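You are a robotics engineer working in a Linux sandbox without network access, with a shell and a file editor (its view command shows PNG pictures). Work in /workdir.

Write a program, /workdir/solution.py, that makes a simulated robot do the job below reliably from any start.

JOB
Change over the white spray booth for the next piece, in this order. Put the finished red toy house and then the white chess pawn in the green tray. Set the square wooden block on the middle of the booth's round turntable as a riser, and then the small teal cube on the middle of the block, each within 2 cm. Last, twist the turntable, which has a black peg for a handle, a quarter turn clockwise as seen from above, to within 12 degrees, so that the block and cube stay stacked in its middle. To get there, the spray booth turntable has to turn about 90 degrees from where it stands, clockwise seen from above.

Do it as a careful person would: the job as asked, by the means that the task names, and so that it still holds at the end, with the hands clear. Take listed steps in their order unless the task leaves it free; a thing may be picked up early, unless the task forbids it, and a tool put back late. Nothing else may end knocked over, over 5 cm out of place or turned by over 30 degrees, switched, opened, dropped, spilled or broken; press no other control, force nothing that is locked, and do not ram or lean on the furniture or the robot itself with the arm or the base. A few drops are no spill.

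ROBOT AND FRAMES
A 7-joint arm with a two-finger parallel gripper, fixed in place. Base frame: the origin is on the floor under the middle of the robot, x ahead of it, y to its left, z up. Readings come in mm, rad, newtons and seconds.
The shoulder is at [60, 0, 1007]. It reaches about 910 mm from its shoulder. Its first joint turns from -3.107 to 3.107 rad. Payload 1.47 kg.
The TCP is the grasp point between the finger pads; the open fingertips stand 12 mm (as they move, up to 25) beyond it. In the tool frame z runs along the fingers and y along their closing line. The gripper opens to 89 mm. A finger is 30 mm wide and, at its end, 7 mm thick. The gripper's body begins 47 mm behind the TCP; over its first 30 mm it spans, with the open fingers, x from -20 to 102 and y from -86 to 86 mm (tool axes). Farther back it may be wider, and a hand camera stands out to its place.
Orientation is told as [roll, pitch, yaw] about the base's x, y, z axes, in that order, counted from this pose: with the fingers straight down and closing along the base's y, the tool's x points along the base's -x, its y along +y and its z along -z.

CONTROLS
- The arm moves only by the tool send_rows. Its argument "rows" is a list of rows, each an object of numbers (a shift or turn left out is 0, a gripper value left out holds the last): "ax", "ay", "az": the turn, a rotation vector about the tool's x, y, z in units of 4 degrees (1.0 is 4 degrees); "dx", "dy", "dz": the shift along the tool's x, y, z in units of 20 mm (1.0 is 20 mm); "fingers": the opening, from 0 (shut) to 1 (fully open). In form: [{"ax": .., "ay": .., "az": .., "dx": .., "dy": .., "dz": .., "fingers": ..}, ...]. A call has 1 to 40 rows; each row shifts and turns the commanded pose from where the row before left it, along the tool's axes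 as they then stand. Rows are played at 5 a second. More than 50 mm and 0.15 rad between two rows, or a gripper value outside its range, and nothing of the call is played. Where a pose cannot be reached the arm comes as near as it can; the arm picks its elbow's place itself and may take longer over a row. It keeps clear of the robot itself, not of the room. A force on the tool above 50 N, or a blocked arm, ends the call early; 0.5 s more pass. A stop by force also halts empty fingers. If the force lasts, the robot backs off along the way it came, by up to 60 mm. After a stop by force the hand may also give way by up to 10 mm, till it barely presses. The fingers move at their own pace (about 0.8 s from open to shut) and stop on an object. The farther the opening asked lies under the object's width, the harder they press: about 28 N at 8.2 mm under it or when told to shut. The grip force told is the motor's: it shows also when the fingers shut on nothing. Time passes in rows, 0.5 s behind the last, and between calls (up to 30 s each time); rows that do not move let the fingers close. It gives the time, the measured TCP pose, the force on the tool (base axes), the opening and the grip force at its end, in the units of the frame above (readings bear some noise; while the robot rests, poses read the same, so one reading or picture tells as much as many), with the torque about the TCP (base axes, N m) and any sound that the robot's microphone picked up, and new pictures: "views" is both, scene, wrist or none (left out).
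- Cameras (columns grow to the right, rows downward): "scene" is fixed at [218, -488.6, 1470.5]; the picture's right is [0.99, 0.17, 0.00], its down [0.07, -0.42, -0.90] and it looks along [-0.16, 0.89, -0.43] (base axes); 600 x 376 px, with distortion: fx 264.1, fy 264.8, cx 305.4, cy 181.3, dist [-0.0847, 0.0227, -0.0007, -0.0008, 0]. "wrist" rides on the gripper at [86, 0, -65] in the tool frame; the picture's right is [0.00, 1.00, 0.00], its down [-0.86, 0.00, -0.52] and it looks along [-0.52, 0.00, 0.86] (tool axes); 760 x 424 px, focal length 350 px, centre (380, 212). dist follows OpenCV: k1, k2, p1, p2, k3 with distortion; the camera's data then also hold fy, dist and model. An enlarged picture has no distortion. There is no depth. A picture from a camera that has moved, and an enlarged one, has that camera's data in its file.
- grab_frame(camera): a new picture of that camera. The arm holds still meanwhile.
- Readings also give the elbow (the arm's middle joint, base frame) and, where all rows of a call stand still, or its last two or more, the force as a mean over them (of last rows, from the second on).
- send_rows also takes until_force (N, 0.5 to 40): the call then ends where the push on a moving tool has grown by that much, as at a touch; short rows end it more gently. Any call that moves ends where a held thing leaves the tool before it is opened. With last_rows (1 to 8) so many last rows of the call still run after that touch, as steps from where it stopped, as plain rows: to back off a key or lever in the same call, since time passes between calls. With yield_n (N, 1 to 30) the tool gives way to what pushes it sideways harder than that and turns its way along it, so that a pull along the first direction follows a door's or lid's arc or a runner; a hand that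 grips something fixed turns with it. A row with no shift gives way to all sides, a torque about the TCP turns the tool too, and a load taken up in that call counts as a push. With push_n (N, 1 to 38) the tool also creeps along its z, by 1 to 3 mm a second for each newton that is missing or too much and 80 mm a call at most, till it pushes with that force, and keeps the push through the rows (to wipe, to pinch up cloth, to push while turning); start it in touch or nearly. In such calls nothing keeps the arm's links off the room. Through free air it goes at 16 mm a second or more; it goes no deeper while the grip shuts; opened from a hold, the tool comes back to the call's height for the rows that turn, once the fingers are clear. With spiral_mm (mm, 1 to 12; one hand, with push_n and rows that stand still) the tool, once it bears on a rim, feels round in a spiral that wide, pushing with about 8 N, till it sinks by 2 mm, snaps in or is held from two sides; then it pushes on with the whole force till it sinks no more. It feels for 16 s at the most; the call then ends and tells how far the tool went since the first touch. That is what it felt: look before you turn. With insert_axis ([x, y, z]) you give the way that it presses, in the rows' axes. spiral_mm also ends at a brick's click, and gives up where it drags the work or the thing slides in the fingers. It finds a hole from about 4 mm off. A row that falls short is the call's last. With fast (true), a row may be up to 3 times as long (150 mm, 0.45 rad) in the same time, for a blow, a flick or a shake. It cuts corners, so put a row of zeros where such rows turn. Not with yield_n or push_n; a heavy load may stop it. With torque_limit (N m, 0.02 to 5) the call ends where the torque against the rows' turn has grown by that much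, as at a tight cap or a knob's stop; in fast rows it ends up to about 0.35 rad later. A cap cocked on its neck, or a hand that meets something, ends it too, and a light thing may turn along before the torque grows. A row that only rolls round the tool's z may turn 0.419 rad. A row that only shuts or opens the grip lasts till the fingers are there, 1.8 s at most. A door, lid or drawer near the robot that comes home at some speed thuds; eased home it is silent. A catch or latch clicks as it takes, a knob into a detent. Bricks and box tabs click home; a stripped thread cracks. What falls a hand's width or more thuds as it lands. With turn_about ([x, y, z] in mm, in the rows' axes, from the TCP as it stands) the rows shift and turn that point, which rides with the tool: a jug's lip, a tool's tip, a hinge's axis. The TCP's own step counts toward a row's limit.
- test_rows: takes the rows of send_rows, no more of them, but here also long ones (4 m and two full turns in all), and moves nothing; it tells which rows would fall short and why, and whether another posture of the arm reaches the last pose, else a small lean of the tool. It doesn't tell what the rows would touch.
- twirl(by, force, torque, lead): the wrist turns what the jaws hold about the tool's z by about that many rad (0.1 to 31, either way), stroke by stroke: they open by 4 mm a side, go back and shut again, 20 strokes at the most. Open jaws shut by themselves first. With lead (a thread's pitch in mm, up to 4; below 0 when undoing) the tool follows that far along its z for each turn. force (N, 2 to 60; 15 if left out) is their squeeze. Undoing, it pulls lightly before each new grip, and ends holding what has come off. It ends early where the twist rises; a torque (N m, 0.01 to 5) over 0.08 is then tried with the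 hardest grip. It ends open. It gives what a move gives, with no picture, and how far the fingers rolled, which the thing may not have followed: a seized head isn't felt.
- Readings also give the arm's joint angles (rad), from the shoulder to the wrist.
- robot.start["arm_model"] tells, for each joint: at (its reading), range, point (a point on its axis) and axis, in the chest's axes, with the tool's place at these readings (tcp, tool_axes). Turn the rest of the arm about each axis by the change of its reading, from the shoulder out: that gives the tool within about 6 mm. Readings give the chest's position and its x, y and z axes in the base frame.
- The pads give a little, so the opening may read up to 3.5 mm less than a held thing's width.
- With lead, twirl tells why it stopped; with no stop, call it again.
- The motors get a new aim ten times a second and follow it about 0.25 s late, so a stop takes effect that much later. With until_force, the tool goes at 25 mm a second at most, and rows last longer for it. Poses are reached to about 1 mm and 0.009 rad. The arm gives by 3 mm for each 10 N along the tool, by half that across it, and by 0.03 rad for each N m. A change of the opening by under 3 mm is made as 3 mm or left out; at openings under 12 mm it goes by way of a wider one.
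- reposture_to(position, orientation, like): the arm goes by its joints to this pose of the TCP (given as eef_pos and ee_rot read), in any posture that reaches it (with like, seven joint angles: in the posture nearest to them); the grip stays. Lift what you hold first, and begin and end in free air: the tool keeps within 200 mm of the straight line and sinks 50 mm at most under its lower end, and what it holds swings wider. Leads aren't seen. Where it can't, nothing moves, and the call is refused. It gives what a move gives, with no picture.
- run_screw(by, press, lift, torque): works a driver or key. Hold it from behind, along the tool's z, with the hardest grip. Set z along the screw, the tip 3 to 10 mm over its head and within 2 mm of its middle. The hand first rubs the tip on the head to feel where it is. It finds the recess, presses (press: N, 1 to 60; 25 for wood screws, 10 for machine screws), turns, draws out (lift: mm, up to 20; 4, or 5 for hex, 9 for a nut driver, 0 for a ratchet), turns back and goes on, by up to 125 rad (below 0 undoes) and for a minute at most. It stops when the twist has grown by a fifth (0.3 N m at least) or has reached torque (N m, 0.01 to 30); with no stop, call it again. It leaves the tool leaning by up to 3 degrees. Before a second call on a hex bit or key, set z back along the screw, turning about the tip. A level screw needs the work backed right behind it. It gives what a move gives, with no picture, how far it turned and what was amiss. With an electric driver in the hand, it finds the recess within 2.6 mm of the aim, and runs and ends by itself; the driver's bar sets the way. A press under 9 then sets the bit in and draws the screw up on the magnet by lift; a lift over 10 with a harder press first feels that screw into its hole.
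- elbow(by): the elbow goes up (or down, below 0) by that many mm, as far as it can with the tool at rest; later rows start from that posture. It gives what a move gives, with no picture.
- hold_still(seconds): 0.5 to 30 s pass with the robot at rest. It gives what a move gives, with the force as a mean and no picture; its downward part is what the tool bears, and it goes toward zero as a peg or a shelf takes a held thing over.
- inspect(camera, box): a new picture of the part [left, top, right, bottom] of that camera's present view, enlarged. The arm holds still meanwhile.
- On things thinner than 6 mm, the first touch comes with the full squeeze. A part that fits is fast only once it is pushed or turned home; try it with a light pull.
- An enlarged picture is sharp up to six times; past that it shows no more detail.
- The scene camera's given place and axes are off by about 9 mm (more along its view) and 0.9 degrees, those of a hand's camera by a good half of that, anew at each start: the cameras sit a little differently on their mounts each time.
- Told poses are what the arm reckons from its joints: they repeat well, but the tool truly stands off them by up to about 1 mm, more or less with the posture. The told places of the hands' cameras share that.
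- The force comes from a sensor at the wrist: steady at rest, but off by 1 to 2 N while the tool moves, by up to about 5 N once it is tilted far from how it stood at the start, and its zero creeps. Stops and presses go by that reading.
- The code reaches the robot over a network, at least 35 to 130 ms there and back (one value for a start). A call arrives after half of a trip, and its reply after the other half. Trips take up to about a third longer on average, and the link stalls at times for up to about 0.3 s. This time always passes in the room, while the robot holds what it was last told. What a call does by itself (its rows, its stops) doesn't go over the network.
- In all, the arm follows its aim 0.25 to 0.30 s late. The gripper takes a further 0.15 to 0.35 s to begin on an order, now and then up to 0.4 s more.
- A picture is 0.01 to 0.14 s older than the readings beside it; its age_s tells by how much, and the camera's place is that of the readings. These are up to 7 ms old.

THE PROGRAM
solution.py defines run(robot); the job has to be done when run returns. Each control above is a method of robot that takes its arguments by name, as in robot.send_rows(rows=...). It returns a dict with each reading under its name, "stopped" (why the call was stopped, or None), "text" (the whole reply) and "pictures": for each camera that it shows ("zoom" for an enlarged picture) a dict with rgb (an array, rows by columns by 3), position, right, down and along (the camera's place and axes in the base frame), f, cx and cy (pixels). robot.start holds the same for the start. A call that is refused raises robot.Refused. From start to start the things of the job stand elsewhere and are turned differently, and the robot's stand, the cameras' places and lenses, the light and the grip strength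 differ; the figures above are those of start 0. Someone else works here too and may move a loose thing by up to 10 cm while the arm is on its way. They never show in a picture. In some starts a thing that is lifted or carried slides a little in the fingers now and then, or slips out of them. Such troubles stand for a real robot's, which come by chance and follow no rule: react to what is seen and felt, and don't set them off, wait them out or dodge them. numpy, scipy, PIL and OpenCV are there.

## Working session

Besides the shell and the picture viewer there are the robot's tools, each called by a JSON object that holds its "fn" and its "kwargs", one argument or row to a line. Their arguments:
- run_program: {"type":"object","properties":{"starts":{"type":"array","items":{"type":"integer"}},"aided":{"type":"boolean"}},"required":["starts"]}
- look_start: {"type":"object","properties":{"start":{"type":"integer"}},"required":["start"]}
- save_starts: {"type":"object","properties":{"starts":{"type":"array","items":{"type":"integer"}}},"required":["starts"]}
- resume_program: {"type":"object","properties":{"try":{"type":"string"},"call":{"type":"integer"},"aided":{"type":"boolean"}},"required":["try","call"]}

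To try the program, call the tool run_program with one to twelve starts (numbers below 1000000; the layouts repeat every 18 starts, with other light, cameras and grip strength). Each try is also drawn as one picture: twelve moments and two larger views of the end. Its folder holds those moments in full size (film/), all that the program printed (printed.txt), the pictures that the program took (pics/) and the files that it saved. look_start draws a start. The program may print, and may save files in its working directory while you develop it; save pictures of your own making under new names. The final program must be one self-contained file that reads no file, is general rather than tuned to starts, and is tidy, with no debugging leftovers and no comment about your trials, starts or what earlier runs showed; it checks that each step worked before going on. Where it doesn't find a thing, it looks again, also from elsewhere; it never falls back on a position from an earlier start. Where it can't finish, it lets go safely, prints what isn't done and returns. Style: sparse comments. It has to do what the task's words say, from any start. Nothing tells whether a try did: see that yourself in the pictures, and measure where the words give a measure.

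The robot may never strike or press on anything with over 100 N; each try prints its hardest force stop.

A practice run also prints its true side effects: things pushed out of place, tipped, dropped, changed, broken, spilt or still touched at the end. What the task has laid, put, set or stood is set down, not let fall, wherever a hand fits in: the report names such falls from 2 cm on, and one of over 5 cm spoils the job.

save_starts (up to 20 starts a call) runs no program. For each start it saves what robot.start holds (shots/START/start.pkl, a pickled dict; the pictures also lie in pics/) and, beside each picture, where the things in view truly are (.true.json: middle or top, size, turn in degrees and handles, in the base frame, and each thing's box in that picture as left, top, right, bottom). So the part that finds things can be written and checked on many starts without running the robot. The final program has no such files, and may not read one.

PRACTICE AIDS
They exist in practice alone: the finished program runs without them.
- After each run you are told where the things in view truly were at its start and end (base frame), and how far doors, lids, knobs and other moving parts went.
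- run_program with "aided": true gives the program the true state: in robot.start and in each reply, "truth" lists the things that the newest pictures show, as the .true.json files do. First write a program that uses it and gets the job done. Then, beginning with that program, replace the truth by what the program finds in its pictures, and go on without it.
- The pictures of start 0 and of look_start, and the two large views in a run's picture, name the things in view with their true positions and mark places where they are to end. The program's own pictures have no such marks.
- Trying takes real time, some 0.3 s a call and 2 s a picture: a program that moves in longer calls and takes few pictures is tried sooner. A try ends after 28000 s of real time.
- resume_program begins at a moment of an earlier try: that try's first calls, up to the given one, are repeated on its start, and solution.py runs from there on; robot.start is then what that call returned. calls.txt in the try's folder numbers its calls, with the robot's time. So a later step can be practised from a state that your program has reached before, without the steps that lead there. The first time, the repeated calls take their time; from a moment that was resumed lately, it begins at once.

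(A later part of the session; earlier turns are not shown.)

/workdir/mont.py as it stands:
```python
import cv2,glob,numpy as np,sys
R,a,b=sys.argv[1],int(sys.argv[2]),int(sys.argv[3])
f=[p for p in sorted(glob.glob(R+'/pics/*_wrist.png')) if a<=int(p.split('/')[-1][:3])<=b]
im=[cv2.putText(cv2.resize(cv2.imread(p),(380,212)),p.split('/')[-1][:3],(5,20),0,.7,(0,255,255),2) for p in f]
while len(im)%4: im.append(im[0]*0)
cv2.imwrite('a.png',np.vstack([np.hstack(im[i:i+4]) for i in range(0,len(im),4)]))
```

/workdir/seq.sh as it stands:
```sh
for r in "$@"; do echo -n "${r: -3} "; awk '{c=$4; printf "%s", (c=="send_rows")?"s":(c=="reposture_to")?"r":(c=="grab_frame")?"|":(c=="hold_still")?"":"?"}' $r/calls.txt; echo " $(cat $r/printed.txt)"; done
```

View /workdir/a.png

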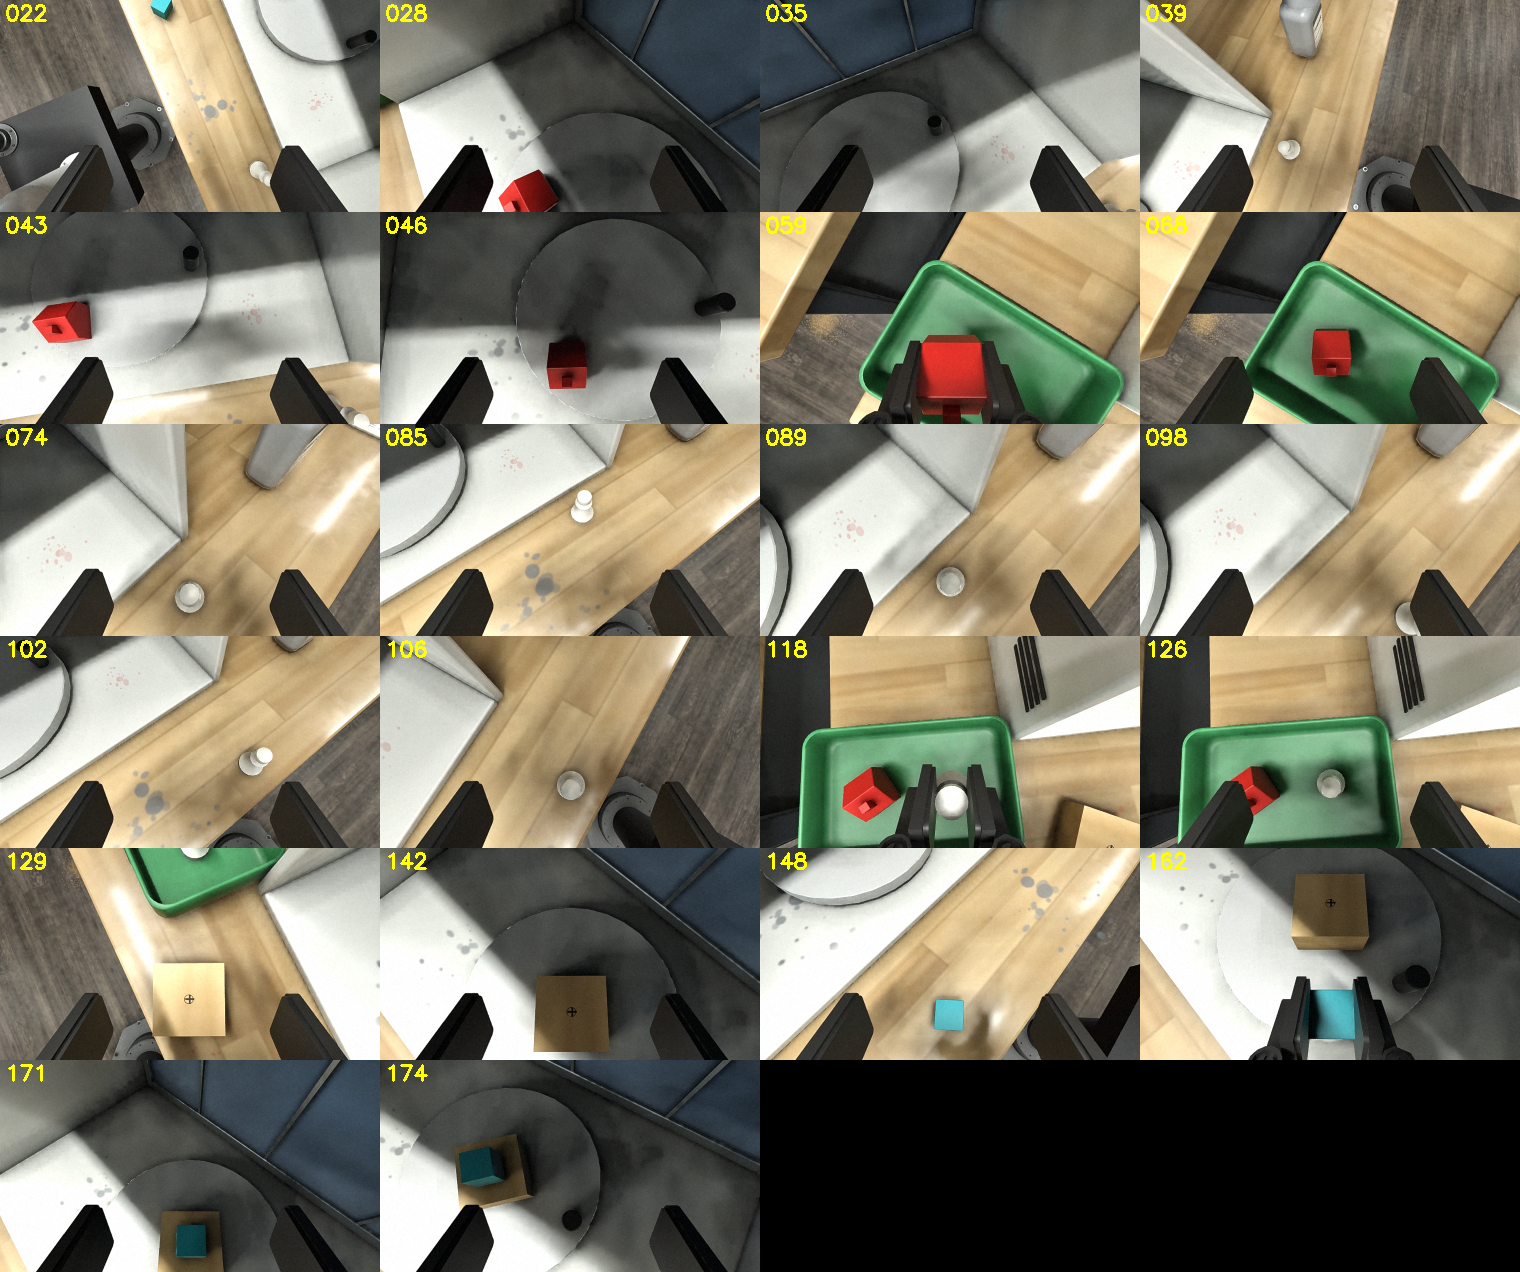

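{"fn": "run_program", "kwargs": {
  "starts": [430,431,432,433,434,435]
}}

```text
start 430: the program ran to its end; ended at 354 s after 172 calls; force stops 0; side effects: none; picture: runs/073_start430/film.png
truly, at the start (base frame, mm): toy house middle [503.0, -350.0, 952.0], turned -140.0 degrees; green tray middle [757.0, 36.0, 917.0], turned 123.0 degrees; chess pawn middle [279.0, -272.0, 925.0], turned -100.0 degrees; wooden block middle [561.0, -87.0, 915.0], turned 57.0 degrees; spray booth turntable top top [573.0, -360.0, 930.0], turned -135.0 degrees; test cube middle [592.0, 15.0, 912.0], turned -3.0 degrees; spray booth turntable middle [572.0, -361.0, 923.0], turned to -0.0 degrees (shut 0.0, open 360.0)
truly, at the end (base frame, mm): toy house middle [736.0, 72.0, 926.0], turned 150.0 degrees; green tray middle [757.0, 36.0, 917.0], turned 123.0 degrees; chess pawn middle [768.0, 22.0, 929.0], turned 175.0 degrees; wooden block middle [573.0, -361.0, 945.0], turned -5.0 degrees; spray booth turntable top top [573.0, -360.0, 930.0], turned 136.0 degrees; test cube middle [573.0, -362.0, 972.0], turned -5.0 degrees; spray booth turntable middle [572.0, -360.0, 923.0], turned to -89.1 degrees (shut 0.0, open 360.0); primed drawer middle [592.0, -168.0, 719.0], slid to 0.0 (shut 0.0, open 380.0)
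truly, parts that move: spray booth turntable turns from 0 (shut) to 360 (open) degrees: -0 at the start, -89.1 to 0.9 on the way, -89.1 at the end; primed drawer slides from 0 (shut) to 380 (open) mm: 0 at the start, 0 to 0 on the way, 0 at the end; primer sprayer trigger turns from 0 (shut) to 20 (open) degrees: -0 at the start, -0 to -0 on the way, -0 at the end; moulds drawer slides from 0 (shut) to 380 (open) mm: 0 at the start, 0 to 0 on the way, 0 at the end

start 431: the program ran to its end; ended at 267 s after 122 calls; force stops 0; side effects: none; picture: runs/073_start431/film.png
truly, at the start (base frame, mm): toy house middle [460.0, 508.0, 952.0], turned -65.0 degrees; green tray middle [57.0, 662.0, 917.0], turned -119.0 degrees; chess pawn middle [268.0, 439.0, 925.0], turned 8.0 degrees; wooden block middle [140.0, 503.0, 915.0], turned -14.0 degrees; spray booth turntable top top [467.0, 537.0, 930.0], turned -45.0 degrees; test cube middle [202.0, 423.0, 912.0], turned 111.0 degrees; spray booth turntable middle [468.0, 536.0, 923.0], turned to 0.0 degrees (shut 0.0, open 360.0); primer sprayer trigger middle [628.0, 150.0, 1066.0], turned to -0.0 degrees (shut 0.0, open 20.0); primer sprayer middle [649.0, 129.0, 1006.0], turned -45.0 degrees
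truly, at the end (base frame, mm): toy house middle [36.0, 627.0, 926.0], turned -29.0 degrees; green tray middle [57.0, 662.0, 917.0], turned -119.0 degrees; chess pawn middle [76.0, 698.0, 929.0], turned 0.0 degrees; wooden block middle [465.0, 536.0, 945.0], turned -176.0 degrees; spray booth turntable top top [467.0, 537.0, 930.0], turned -135.0 degrees; test cube middle [465.0, 537.0, 972.0], turned -8.0 degrees; spray booth turntable middle [466.0, 537.0, 923.0], turned to -90.5 degrees (shut 0.0, open 360.0); primed drawer middle [274.0, 556.0, 719.0], slid to 0.0 (shut 0.0, open 380.0)
truly, parts that move: spray booth turntable turns from 0 (shut) to 360 (open) degrees: 0 at the start, -90.5 to 0.1 on the way, -90.5 at the end; primer sprayer trigger turns from 0 (shut) to 20 (open) degrees: -0 at the start, -0 to -0 on the way, -0 at the end; primed drawer slides from 0 (shut) to 380 (open) mm: 0 at the start, 0 to 0 on the way, 0 at the end

start 432: the program ran to its end; ended at 403 s after 183 calls; force stops 0; side effects: none; picture: runs/073_start432/film.png
truly, at the start (base frame, mm): toy house middle [619.0, 312.0, 952.0], turned -70.0 degrees; green tray middle [227.0, 513.0, 917.0], turned -42.0 degrees; chess pawn middle [396.0, 202.0, 925.0], turned 64.0 degrees; wooden block middle [218.0, 296.0, 915.0], turned -174.0 degrees; spray booth turntable top top [573.0, 290.0, 930.0], turned -45.0 degrees; test cube middle [276.0, 185.0, 912.0], turned 125.0 degrees; spray booth turntable middle [574.0, 289.0, 923.0], turned to -0.0 degrees (shut 0.0, open 360.0)
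truly, at the end (base frame, mm): toy house middle [212.0, 526.0, 926.0], turned -54.0 degrees; green tray middle [227.0, 513.0, 917.0], turned -42.0 degrees; chess pawn middle [269.0, 503.0, 915.0], turned 69.0 degrees; wooden block middle [574.0, 291.0, 945.0], turned 59.0 degrees; spray booth turntable top top [573.0, 290.0, 930.0], turned -135.0 degrees; test cube middle [575.0, 291.0, 972.0], turned -31.0 degrees; spray booth turntable middle [572.0, 289.0, 923.0], turned to -90.3 degrees (shut 0.0, open 360.0); primed drawer middle [380.0, 309.0, 719.0], slid to 0.0 (shut 0.0, open 380.0)
truly, parts that move: spray booth turntable turns from 0 (shut) to 360 (open) degrees: -0 at the start, -90.4 to 0.1 on the way, -90.3 at the end; primed drawer slides from 0 (shut) to 380 (open) mm: 0 at the start, 0 to 0 on the way, 0 at the end; spray booth fan switch turns from 0 (shut) to 50 (open) degrees: -0 at the start, -0 to -0 on the way, -0 at the end; primer sprayer trigger turns from 0 (shut) to 20 (open) degrees: -0 at the start, -0 to -0 on the way, -0 at the end; moulds drawer slides from 0 (shut) to 380 (open) mm: 0 at the start, 0 to 0 on the way, 0 at the end

start 433: the program ran to its end; ended at 269 s after 128 calls; force stops 0; side effects: none; picture: runs/073_start433/film.png
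truly, at the start (base frame, mm): toy house middle [576.0, -391.0, 952.0], turned -43.0 degrees; green tray middle [805.0, -35.0, 917.0], turned -151.0 degrees; chess pawn middle [503.0, -252.0, 925.0], turned -13.0 degrees; wooden block middle [620.0, 19.0, 915.0], turned 51.0 degrees; spray booth turntable top top [608.0, -396.0, 930.0], turned -135.0 degrees; test cube middle [543.0, -89.0, 912.0], turned 31.0 degrees; spray booth turntable middle [607.0, -397.0, 923.0], turned to -0.0 degrees (shut 0.0, open 360.0)
truly, at the end (base frame, mm): toy house middle [828.0, -26.0, 926.0], turned -49.0 degrees; green tray middle [805.0, -35.0, 917.0], turned -151.0 degrees; chess pawn middle [765.0, -35.0, 929.0], turned -14.0 degrees; wooden block middle [609.0, -395.0, 945.0], turned -5.0 degrees; spray booth turntable top top [608.0, -396.0, 930.0], turned 136.0 degrees; test cube middle [609.0, -396.0, 972.0], turned -96.0 degrees; spray booth turntable middle [607.0, -395.0, 923.0], turned to -89.1 degrees (shut 0.0, open 360.0); primed drawer middle [627.0, -203.0, 719.0], slid to 0.0 (shut 0.0, open 380.0)
truly, parts that move: spray booth turntable turns from 0 (shut) to 360 (open) degrees: -0 at the start, -89.1 to 0.6 on the way, -89.1 at the end; primed drawer slides from 0 (shut) to 380 (open) mm: 0 at the start, 0 to 0 on the way, 0 at the end; primer sprayer trigger turns from 0 (shut) to 20 (open) degrees: -0 at the start, -0 to -0 on the way, -0 at the end; moulds drawer slides from 0 (shut) to 380 (open) mm: 0 at the start, 0 to 0 on the way, 0 at the end

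start 434: the program ran to its end; ended at 292 s after 137 calls; force stops 0; side effects: none; picture: runs/073_start434/film.png
truly, at the start (base frame, mm): toy house middle [462.0, 505.0, 952.0], turned -60.0 degrees; green tray middle [44.0, 754.0, 917.0], turned 29.0 degrees; chess pawn middle [223.0, 457.0, 925.0], turned 47.0 degrees; wooden block middle [85.0, 535.0, 915.0], turned 156.0 degrees; spray booth turntable top top [431.0, 573.0, 930.0], turned -45.0 degrees; test cube middle [158.0, 501.0, 912.0], turned 145.0 degrees; spray booth turntable middle [432.0, 572.0, 923.0], turned to 0.0 degrees (shut 0.0, open 360.0); spray booth fan switch middle [462.0, 292.0, 1327.0], turned to -0.0 degrees (shut 0.0, open 50.0); primer sprayer trigger middle [578.0, 223.0, 1066.0], turned to -0.0 degrees (shut 0.0, open 20.0); primer sprayer middle [599.0, 202.0, 1006.0], turned -45.0 degrees
truly, at the end (base frame, mm): toy house middle [10.0, 735.0, 926.0], turned -140.0 degrees; green tray middle [44.0, 754.0, 917.0], turned 29.0 degrees; chess pawn middle [52.0, 783.0, 929.0], turned 69.0 degrees; wooden block middle [430.0, 571.0, 945.0], turned 87.0 degrees; spray booth turntable top top [431.0, 573.0, 930.0], turned -134.0 degrees; test cube middle [430.0, 570.0, 972.0], turned -2.0 degrees; spray booth turntable middle [430.0, 572.0, 923.0], turned to -89.4 degrees (shut 0.0, open 360.0); primed drawer middle [239.0, 591.0, 719.0], slid to 0.0 (shut 0.0, open 380.0)
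truly, parts that move: spray booth turntable turns from 0 (shut) to 360 (open) degrees: 0 at the start, -89.4 to 0 on the way, -89.4 at the end; spray booth fan switch turns from 0 (shut) to 50 (open) degrees: -0 at the start, -0 to -0 on the way, -0 at the end; primer sprayer trigger turns from 0 (shut) to 20 (open) degrees: -0 at the start, -0 to -0 on the way, -0 at the end; primed drawer slides from 0 (shut) to 380 (open) mm: 0 at the start, 0 to 0 on the way, 0 at the end; moulds drawer slides from 0 (shut) to 380 (open) mm: 0 at the start, 0 to 0 on the way, 0 at the end

start 435: the program ran to its end; ended at 271 s after 130 calls; force stops 0; side effects: none; picture: runs/073_start435/film.png
truly, at the start (base frame, mm): toy house middle [396.0, 591.0, 952.0], turned -112.0 degrees; green tray middle [27.0, 775.0, 917.0], turned 23.0 degrees; chess pawn middle [304.0, 392.0, 925.0], turned 127.0 degrees; wooden block middle [155.0, 647.0, 915.0], turned -32.0 degrees; spray booth turntable top top [431.0, 643.0, 930.0], turned -45.0 degrees; test cube middle [67.0, 605.0, 912.0], turned 158.0 degrees; spray booth turntable middle [432.0, 642.0, 923.0], turned to -0.0 degrees (shut 0.0, open 360.0); spray booth fan switch middle [462.0, 363.0, 1327.0], turned to -0.0 degrees (shut 0.0, open 50.0); primer sprayer trigger middle [590.0, 259.0, 1066.0], turned to -0.0 degrees (shut 0.0, open 20.0); primer sprayer middle [611.0, 238.0, 1006.0], turned -45.0 degrees
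truly, at the end (base frame, mm): toy house middle [9.0, 766.0, 926.0], turned -102.0 degrees; green tray middle [27.0, 775.0, 917.0], turned 23.0 degrees; chess pawn middle [-19.0, 732.0, 929.0], turned 118.0 degrees; wooden block middle [429.0, 642.0, 945.0], turned -179.0 degrees; spray booth turntable top top [431.0, 643.0, 930.0], turned -134.0 degrees; test cube middle [430.0, 643.0, 972.0], turned 1.0 degrees; spray booth turntable middle [431.0, 642.0, 923.0], turned to -89.4 degrees (shut 0.0, open 360.0); primed drawer middle [239.0, 662.0, 719.0], slid to 0.0 (shut 0.0, open 380.0)
truly, parts that move: spray booth turntable turns from 0 (shut) to 360 (open) degrees: -0 at the start, -89.4 to 0.3 on the way, -89.4 at the end; spray booth fan switch turns from 0 (shut) to 50 (open) degrees: -0 at the start, -0 to -0 on the way, -0 at the end; primer sprayer trigger turns from 0 (shut) to 20 (open) degrees: -0 at the start, -0 to -0 on the way, -0 at the end; primed drawer slides from 0 (shut) to 380 (open) mm: 0 at the start, 0 to 0 on the way, 0 at the end; moulds drawer slides from 0 (shut) to 380 (open) mm: 0 at the start, 0 to 0 on the way, 0 at the end
```

```bash
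cd /workdir && bash seq.sh runs/073_*; python3 mont.py runs/073_start430 25 165; python3 -c "
import cv2;a=cv2.imread('a.png');cv2.imwrite('b.png',cv2.resize(a,None,fx=.75,fy=.75,interpolation=cv2.INTER_AREA))"; python3 mont.py runs/073_start432 30 175; python3 -c "
import cv2;a=cv2.imread('a.png');cv2.imwrite('a.png',cv2.resize(a,None,fx=.75,fy=.75,interpolation=cv2.INTER_AREA))"
```

```text
430 rrr|rrr|r|r|rrr|r|ssssssr|rrr|ssssssssrs|sssss|rrr|sssssrssssrss|sssss|rrr|sssssr|r|ssssssssssss|rrr|ssssssrssss|srsssss|r|sssssss|rrr|sssssss|rrr| 
431 rrr|r|r|rrr|r|ssssssr|sssss|rrr|sssssrss|sssss|rrr|sssssssss|r|sssss|ssssss|r|sssssss|rrr|sssssss|rrr| 
432 rrr|r|rrr|rrr|r|rrr|r|rrr|rrr|rrr|rrr|ssssssrsrss|sssss|rrr|ssssrsrsrsssr|r|r|ssssrss|s|ssssss|rrr|sssrsssssss|r|ssssss|ssssss|r|sssssss|rrr|sssssss|rrr| 
433 r|r|r|r|r|r|sssssssssr|sssss|rrr|ssssssrs|sssss|rrr|sssssssssssss|r|sssss|ssssss|r|sssssss|rrr|sssssss|rrr| 
434 rrr|r|r|rrr|r|r|rrr|ssssssrsssss|sssss|rrr|sssssrs|sssss|rrr|ssssssssssss|r|sssss|ssssss|r|sssssss|rrr|sssssss|rrr| 
435 rrr|r|r|r|r|r|sssssssr|sssss|rrr|ssssssrs|sssss|rrr|r|rrr|sssssssss|r|sssss|ssssss|r|sssssss|r|sssssss|rrr| 
```

View /workdir/b.png

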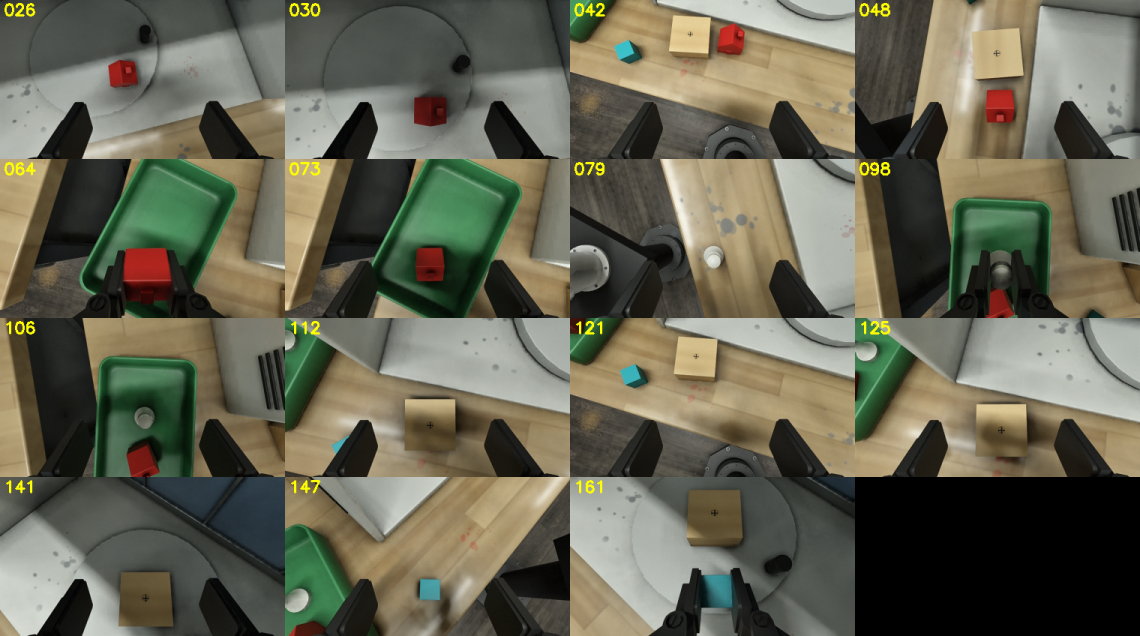

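View /workdir/a.png

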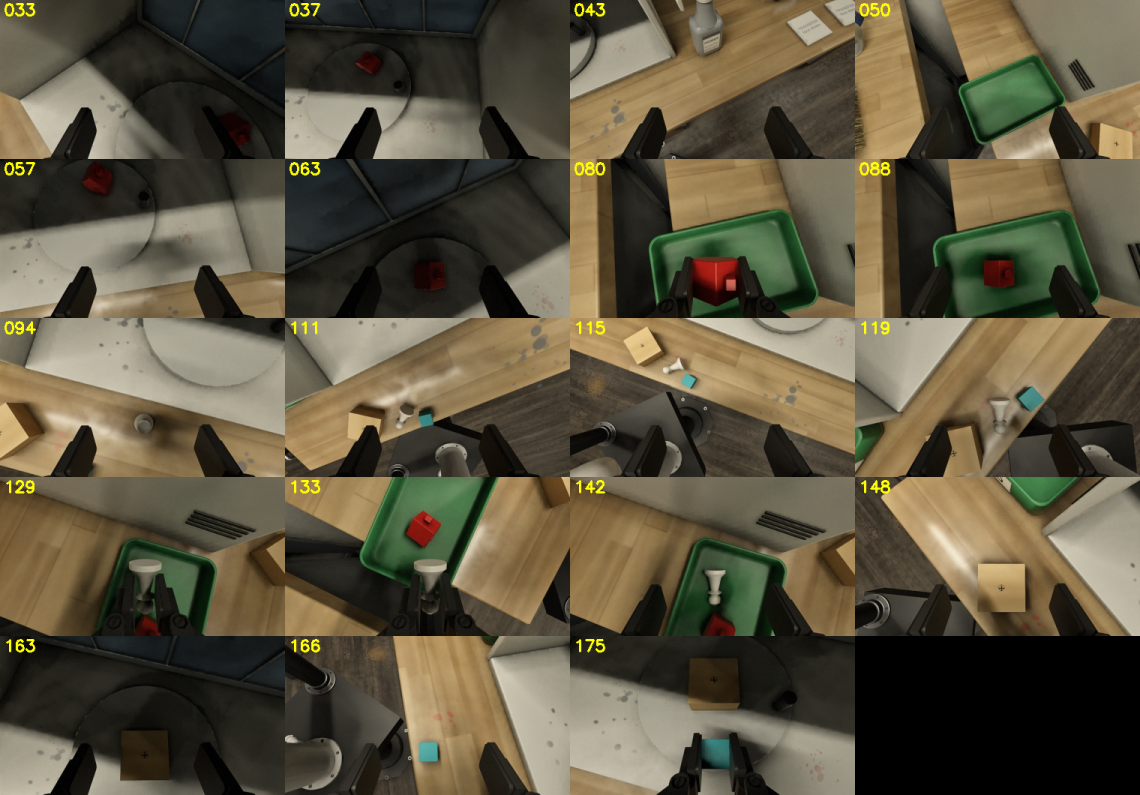

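{"fn": "run_program", "kwargs": {
  "starts": [436,437,438,439,440,441]
}}

```text
start 436: the program ran to its end; ended at 315 s after 148 calls; force stops 0; side effects: none; picture: runs/074_start436/film.png
truly, at the start (base frame, mm): toy house middle [636.0, 97.0, 952.0], turned -108.0 degrees; green tray middle [432.0, 534.0, 917.0], turned 89.0 degrees; chess pawn middle [403.0, -124.0, 925.0], turned 26.0 degrees; wooden block middle [427.0, 324.0, 915.0], turned -9.0 degrees; spray booth turntable top top [660.0, 150.0, 930.0], turned -90.0 degrees; test cube middle [421.0, 390.0, 912.0], turned 78.0 degrees; spray booth turntable middle [660.0, 149.0, 923.0], turned to 0.0 degrees (shut 0.0, open 360.0); spray booth fan switch middle [483.0, -70.0, 1327.0], turned to -0.0 degrees (shut 0.0, open 50.0); primer sprayer trigger middle [500.0, -232.0, 1066.0], turned to -0.0 degrees (shut 0.0, open 20.0); primer sprayer middle [500.0, -262.0, 1006.0], turned -90.0 degrees
truly, at the end (base frame, mm): toy house middle [438.0, 576.0, 926.0], turned -57.0 degrees; green tray middle [432.0, 534.0, 917.0], turned 89.0 degrees; chess pawn middle [433.0, 495.0, 929.0], turned 94.0 degrees; wooden block middle [660.0, 149.0, 945.0], turned -136.0 degrees; spray booth turntable top top [660.0, 150.0, 930.0], turned -179.0 degrees; test cube middle [660.0, 149.0, 972.0], turned -46.0 degrees; spray booth turntable middle [659.0, 150.0, 923.0], turned to -89.3 degrees (shut 0.0, open 360.0); primed drawer middle [537.0, 299.0, 719.0], slid to 0.0 (shut 0.0, open 380.0)
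truly, parts that move: spray booth turntable turns from 0 (shut) to 360 (open) degrees: 0 at the start, -89.3 to 0.7 on the way, -89.3 at the end; spray booth fan switch turns from 0 (shut) to 50 (open) degrees: -0 at the start, -0 to -0 on the way, -0 at the end; primer sprayer trigger turns from 0 (shut) to 20 (open) degrees: -0 at the start, -0 to -0 on the way, -0 at the end; primed drawer slides from 0 (shut) to 380 (open) mm: 0 at the start, 0 to 0 on the way, 0 at the end; moulds drawer slides from 0 (shut) to 380 (open) mm: 0 at the start, 0 to 0 on the way, 0 at the end

start 437: the program ran to its end; ended at 346 s after 154 calls; force stops 0; side effects: none; picture: runs/074_start437/film.png
truly, at the start (base frame, mm): toy house middle [285.0, 580.0, 952.0], turned -165.0 degrees; green tray middle [-20.0, 754.0, 917.0], turned -98.0 degrees; chess pawn middle [201.0, 472.0, 925.0], turned 127.0 degrees; wooden block middle [56.0, 572.0, 915.0], turned 134.0 degrees; spray booth turntable top top [361.0, 573.0, 930.0], turned -45.0 degrees; test cube middle [108.0, 450.0, 912.0], turned -42.0 degrees; spray booth turntable middle [362.0, 572.0, 923.0], turned to 0.0 degrees (shut 0.0, open 360.0)
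truly, at the end (base frame, mm): toy house middle [-28.0, 710.0, 926.0], turned 131.0 degrees; green tray middle [-20.0, 754.0, 917.0], turned -98.0 degrees; chess pawn middle [-14.0, 793.0, 929.0], turned 135.0 degrees; spray booth turntable middle [360.0, 572.0, 923.0], turned to -90.7 degrees (shut 0.0, open 360.0)
truly, parts that move: spray booth turntable turns from 0 (shut) to 360 (open) degrees: 0 at the start, -90.7 to 0.3 on the way, -90.7 at the end; primed drawer slides from 0 (shut) to 380 (open) mm: 0 at the start, 0 to 0 on the way, 0 at the end

start 438: the program ran to its end; ended at 301 s after 145 calls; force stops 0; side effects: none; picture: runs/074_start438/film.png
truly, at the start (base frame, mm): toy house middle [604.0, 164.0, 952.0], turned -112.0 degrees; green tray middle [444.0, 489.0, 917.0], turned 58.0 degrees; chess pawn middle [402.0, -191.0, 925.0], turned -16.0 degrees; wooden block middle [393.0, 233.0, 915.0], turned -88.0 degrees; spray booth turntable top top [660.0, 100.0, 930.0], turned -90.0 degrees; test cube middle [403.0, 157.0, 912.0], turned 12.0 degrees; spray booth turntable middle [660.0, 99.0, 923.0], turned to -0.0 degrees (shut 0.0, open 360.0)
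truly, at the end (base frame, mm): toy house middle [463.0, 524.0, 926.0], turned -161.0 degrees; green tray middle [444.0, 489.0, 917.0], turned 58.0 degrees; chess pawn middle [420.0, 454.0, 929.0], turned -27.0 degrees; wooden block middle [661.0, 102.0, 945.0], turned -141.0 degrees; spray booth turntable top top [660.0, 100.0, 930.0], turned -180.0 degrees; test cube middle [661.0, 103.0, 972.0], turned -140.0 degrees; spray booth turntable middle [659.0, 100.0, 923.0], turned to -89.7 degrees (shut 0.0, open 360.0); primed drawer middle [537.0, 249.0, 719.0], slid to 0.0 (shut 0.0, open 380.0)
truly, parts that move: spray booth turntable turns from 0 (shut) to 360 (open) degrees: -0 at the start, -89.7 to 0.4 on the way, -89.7 at the end; primed drawer slides from 0 (shut) to 380 (open) mm: 0 at the start, 0 to 0 on the way, 0 at the end; moulds drawer slides from 0 (shut) to 380 (open) mm: 0 at the start, 0 to 0 on the way, 0 at the end

start 439: the program ran to its end; ended at 261 s after 132 calls; force stops 0; side effects: none; picture: runs/074_start439/film.png
truly, at the start (base frame, mm): toy house middle [432.0, 499.0, 952.0], turned 125.0 degrees; green tray middle [15.0, 706.0, 917.0], turned 31.0 degrees; chess pawn middle [295.0, 346.0, 925.0], turned -34.0 degrees; wooden block middle [99.0, 577.0, 915.0], turned 38.0 degrees; spray booth turntable top top [431.0, 573.0, 930.0], turned -45.0 degrees; test cube middle [181.0, 484.0, 912.0], turned -10.0 degrees; spray booth turntable middle [432.0, 572.0, 923.0], turned to 0.0 degrees (shut 0.0, open 360.0); primer sprayer trigger middle [542.0, 236.0, 1066.0], turned to -0.0 degrees (shut 0.0, open 20.0); primer sprayer middle [563.0, 214.0, 1006.0], turned -45.0 degrees
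truly, at the end (base frame, mm): toy house middle [0.0, 696.0, 926.0], turned 169.0 degrees; green tray middle [15.0, 707.0, 917.0], turned 31.0 degrees; chess pawn middle [46.0, 729.0, 929.0], turned -20.0 degrees; wooden block middle [431.0, 572.0, 945.0], turned -3.0 degrees; spray booth turntable top top [431.0, 573.0, 930.0], turned -135.0 degrees; test cube middle [431.0, 573.0, 972.0], turned -4.0 degrees; spray booth turntable middle [430.0, 572.0, 923.0], turned to -90.2 degrees (shut 0.0, open 360.0); primed drawer middle [239.0, 591.0, 719.0], slid to 0.0 (shut 0.0, open 380.0)
truly, parts that move: spray booth turntable turns from 0 (shut) to 360 (open) degrees: 0 at the start, -90.2 to 0.4 on the way, -90.2 at the end; primer sprayer trigger turns from 0 (shut) to 20 (open) degrees: -0 at the start, -0 to -0 on the way, -0 at the end; primed drawer slides from 0 (shut) to 380 (open) mm: 0 at the start, 0 to 0 on the way, 0 at the end

start 440: the program ran to its end; ended at 286 s after 139 calls; force stops 0; side effects: none; picture: runs/074_start440/film.png
truly, at the start (base frame, mm): toy house middle [713.0, 123.0, 952.0], turned -166.0 degrees; green tray middle [457.0, 528.0, 917.0], turned -160.0 degrees; chess pawn middle [481.0, 259.0, 925.0], turned -50.0 degrees; wooden block middle [404.0, 297.0, 915.0], turned -61.0 degrees; spray booth turntable top top [660.0, 150.0, 930.0], turned -90.0 degrees; test cube middle [395.0, 213.0, 912.0], turned 0.0 degrees; spray booth turntable middle [660.0, 149.0, 923.0], turned to 0.0 degrees (shut 0.0, open 360.0)
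truly, at the end (base frame, mm): toy house middle [419.0, 512.0, 926.0], turned -156.0 degrees; green tray middle [457.0, 528.0, 917.0], turned -160.0 degrees; chess pawn middle [495.0, 542.0, 929.0], turned -77.0 degrees; wooden block middle [659.0, 153.0, 945.0], turned 135.0 degrees; spray booth turntable top top [660.0, 150.0, 930.0], turned -179.0 degrees; test cube middle [658.0, 152.0, 972.0], turned -45.0 degrees; spray booth turntable middle [659.0, 150.0, 923.0], turned to -89.0 degrees (shut 0.0, open 360.0); primed drawer middle [537.0, 299.0, 719.0], slid to 0.0 (shut 0.0, open 380.0)
truly, parts that move: spray booth turntable turns from 0 (shut) to 360 (open) degrees: 0 at the start, -89 to 0.4 on the way, -89 at the end; primed drawer slides from 0 (shut) to 380 (open) mm: 0 at the start, 0 to 0 on the way, 0 at the end; primer sprayer trigger turns from 0 (shut) to 20 (open) degrees: -0 at the start, -0 to -0 on the way, -0 at the end; moulds drawer slides from 0 (shut) to 380 (open) mm: 0 at the start, 0 to 0 on the way, 0 at the end

start 441: the program ran to its end; ended at 259 s after 130 calls; force stops 0; side effects: none; picture: runs/074_start441/film.png
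truly, at the start (base frame, mm): toy house middle [590.0, 320.0, 952.0], turned -76.0 degrees; green tray middle [331.0, 600.0, 917.0], turned 75.0 degrees; chess pawn middle [526.0, 92.0, 925.0], turned -166.0 degrees; wooden block middle [413.0, 327.0, 915.0], turned -123.0 degrees; spray booth turntable top top [643.0, 361.0, 930.0], turned -45.0 degrees; test cube middle [391.0, 244.0, 912.0], turned -142.0 degrees; spray booth turntable middle [644.0, 360.0, 923.0], turned to -0.0 degrees (shut 0.0, open 360.0); spray booth fan switch middle [674.0, 80.0, 1327.0], turned to -0.0 degrees (shut 0.0, open 50.0)
truly, at the end (base frame, mm): toy house middle [336.0, 635.0, 926.0], turned -81.0 degrees; green tray middle [331.0, 600.0, 917.0], turned 75.0 degrees; chess pawn middle [321.0, 577.0, 929.0], turned -154.0 degrees; wooden block middle [643.0, 363.0, 945.0], turned 152.0 degrees; spray booth turntable top top [643.0, 361.0, 930.0], turned -135.0 degrees; test cube middle [643.0, 363.0, 972.0], turned 62.0 degrees; spray booth turntable middle [643.0, 360.0, 923.0], turned to -90.2 degrees (shut 0.0, open 360.0); primed drawer middle [451.0, 379.0, 719.0], slid to 0.0 (shut 0.0, open 380.0)
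truly, parts that move: spray booth turntable turns from 0 (shut) to 360 (open) degrees: -0 at the start, -90.2 to 0.1 on the way, -90.2 at the end; spray booth fan switch turns from 0 (shut) to 50 (open) degrees: -0 at the start, -0 to -0 on the way, -0 at the end; primer sprayer trigger turns from 0 (shut) to 20 (open) degrees: -0 at the start, -0 to -0 on the way, -0 at the end; primed drawer slides from 0 (shut) to 380 (open) mm: 0 at the start, 0 to 0 on the way, 0 at the end; moulds drawer slides from 0 (shut) to 380 (open) mm: 0 at the start, 0 to 0 on the way, 0 at the end
```

```bash
cd /workdir && bash seq.sh runs/074_*; cmp solution.py final_v6.py && cmp solution.py runs/074_start441/solution.py && echo "solution = tested version"
```

```text
436 rrr|r|r|rrr|rrr|r|rrr|ssssssr|r|r|ssssrss|sssss|rrr|ssssrsssr|sssss|rrr|sssssssss|r|sssss|ssssss|r|sssssss|rrr|sssssss|rrr| 
437 r|r|r|rrr|rrr|sssssr|r|ssssssss|sssss|rrr|r|r|ssssssr|ssrs|ssssssss|rrr|sssssssss|rrr|sssssssss|ssssss|r|sssssss|rrr|sssssss|rrr| 
438 r|rrr|r|rrr|r|rrr|sssssrssss|sssss|rrr|ssssrsrsrsrsrsrsrs|sssss|rrr|sssrssrsssssss|r|sssss|ssssss|r|sssssss|rrr|sssssss|rrr| 
439 rrr|r|r|rrr|r|sssssrs|sssss|rrr|ssssrssrs|sssss|rrr|sssssssssssss|rrr|ssssssssss|ssssss|r|sssssss|r|sssssss|rrr| 
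440 rrr|r|r|rrr|rrr|r|r|sssssss|sssss|rrr|ssssssrss|sssss|rrr|sssssssss|rrr|ssssrssrsss|ssssss|r|sssssss|rrr|sssssss|rrr| 
441 rrr|rrr|rrr|rrr|r|sssssrssrs|sssss|rrr|sssssrssrs|sssss|rrr|sssssssss|r|ssssss|ssssss|r|sssssss|r|sssssss|rrr| 
solution = tested version
```

```bash
cd /workdir && python3 mont.py runs/074_start436 30 75 && cp a.png b.png && python3 mont.py runs/074_start437 20 260 && python3 -c "
import cv2,numpy as np;a=np.vstack([cv2.imread('b.png'),cv2.imread('a.png')]);cv2.imwrite('a.png',cv2.resize(a,None,fx=.75,fy=.75,interpolation=cv2.INTER_AREA))"; grep -nE "open\(|pickle|truth|imwrite|print\(" solution.py
```

```text
1530:        print(f"Stopped: {failure}.")
1531:        print("Not done: " + "; ".join(Job.STEPS[kind] for kind in job.undone()) + ".")
```

View /workdir/a.png

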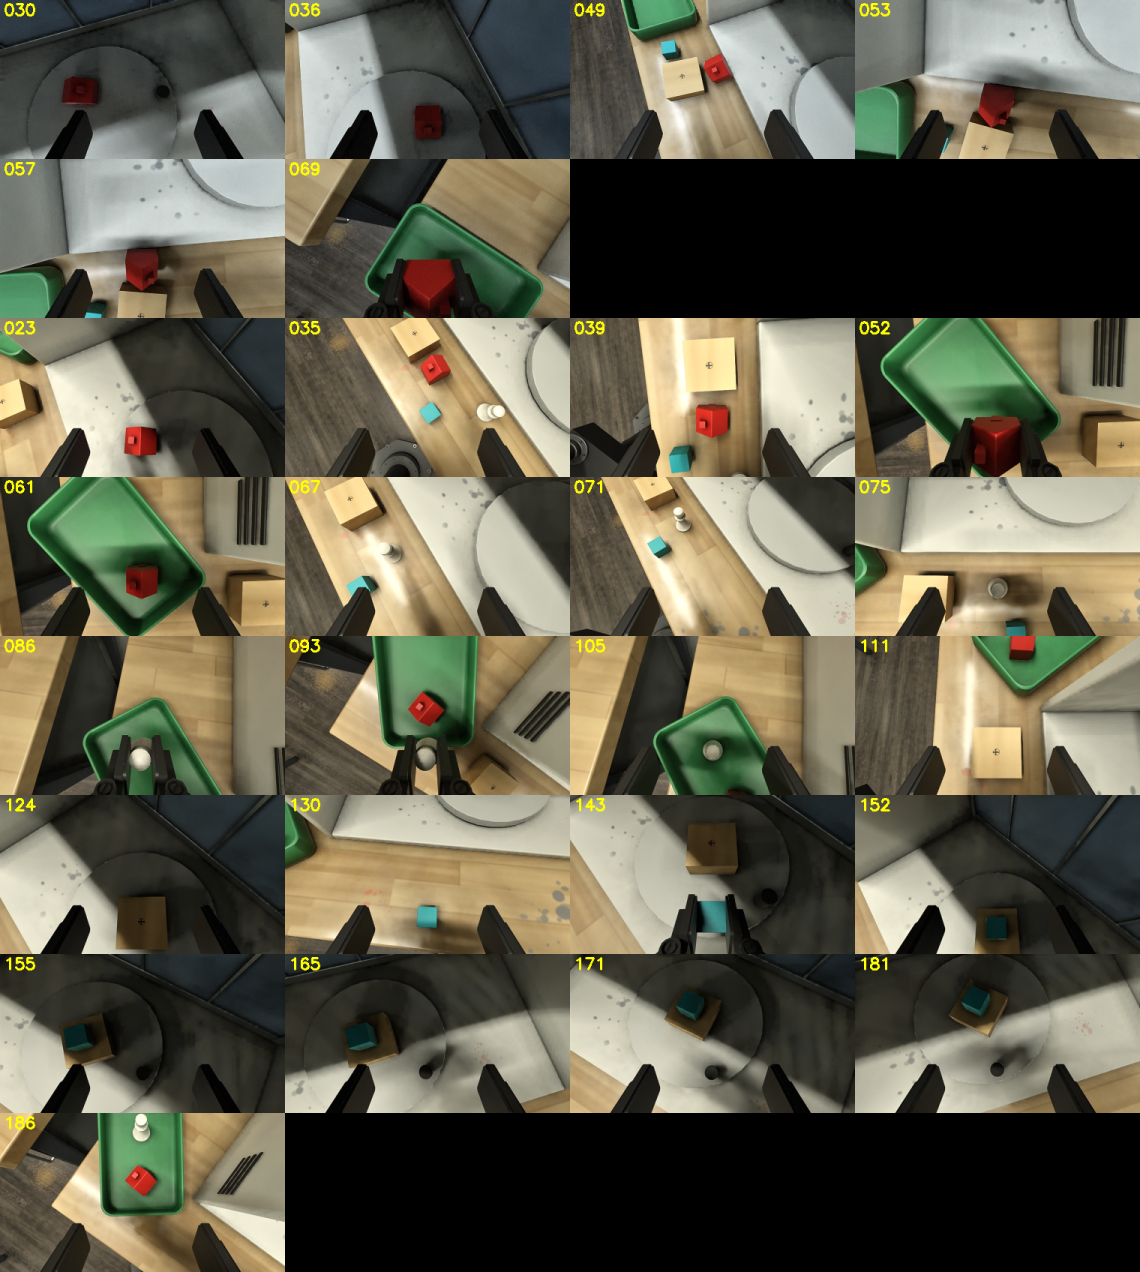

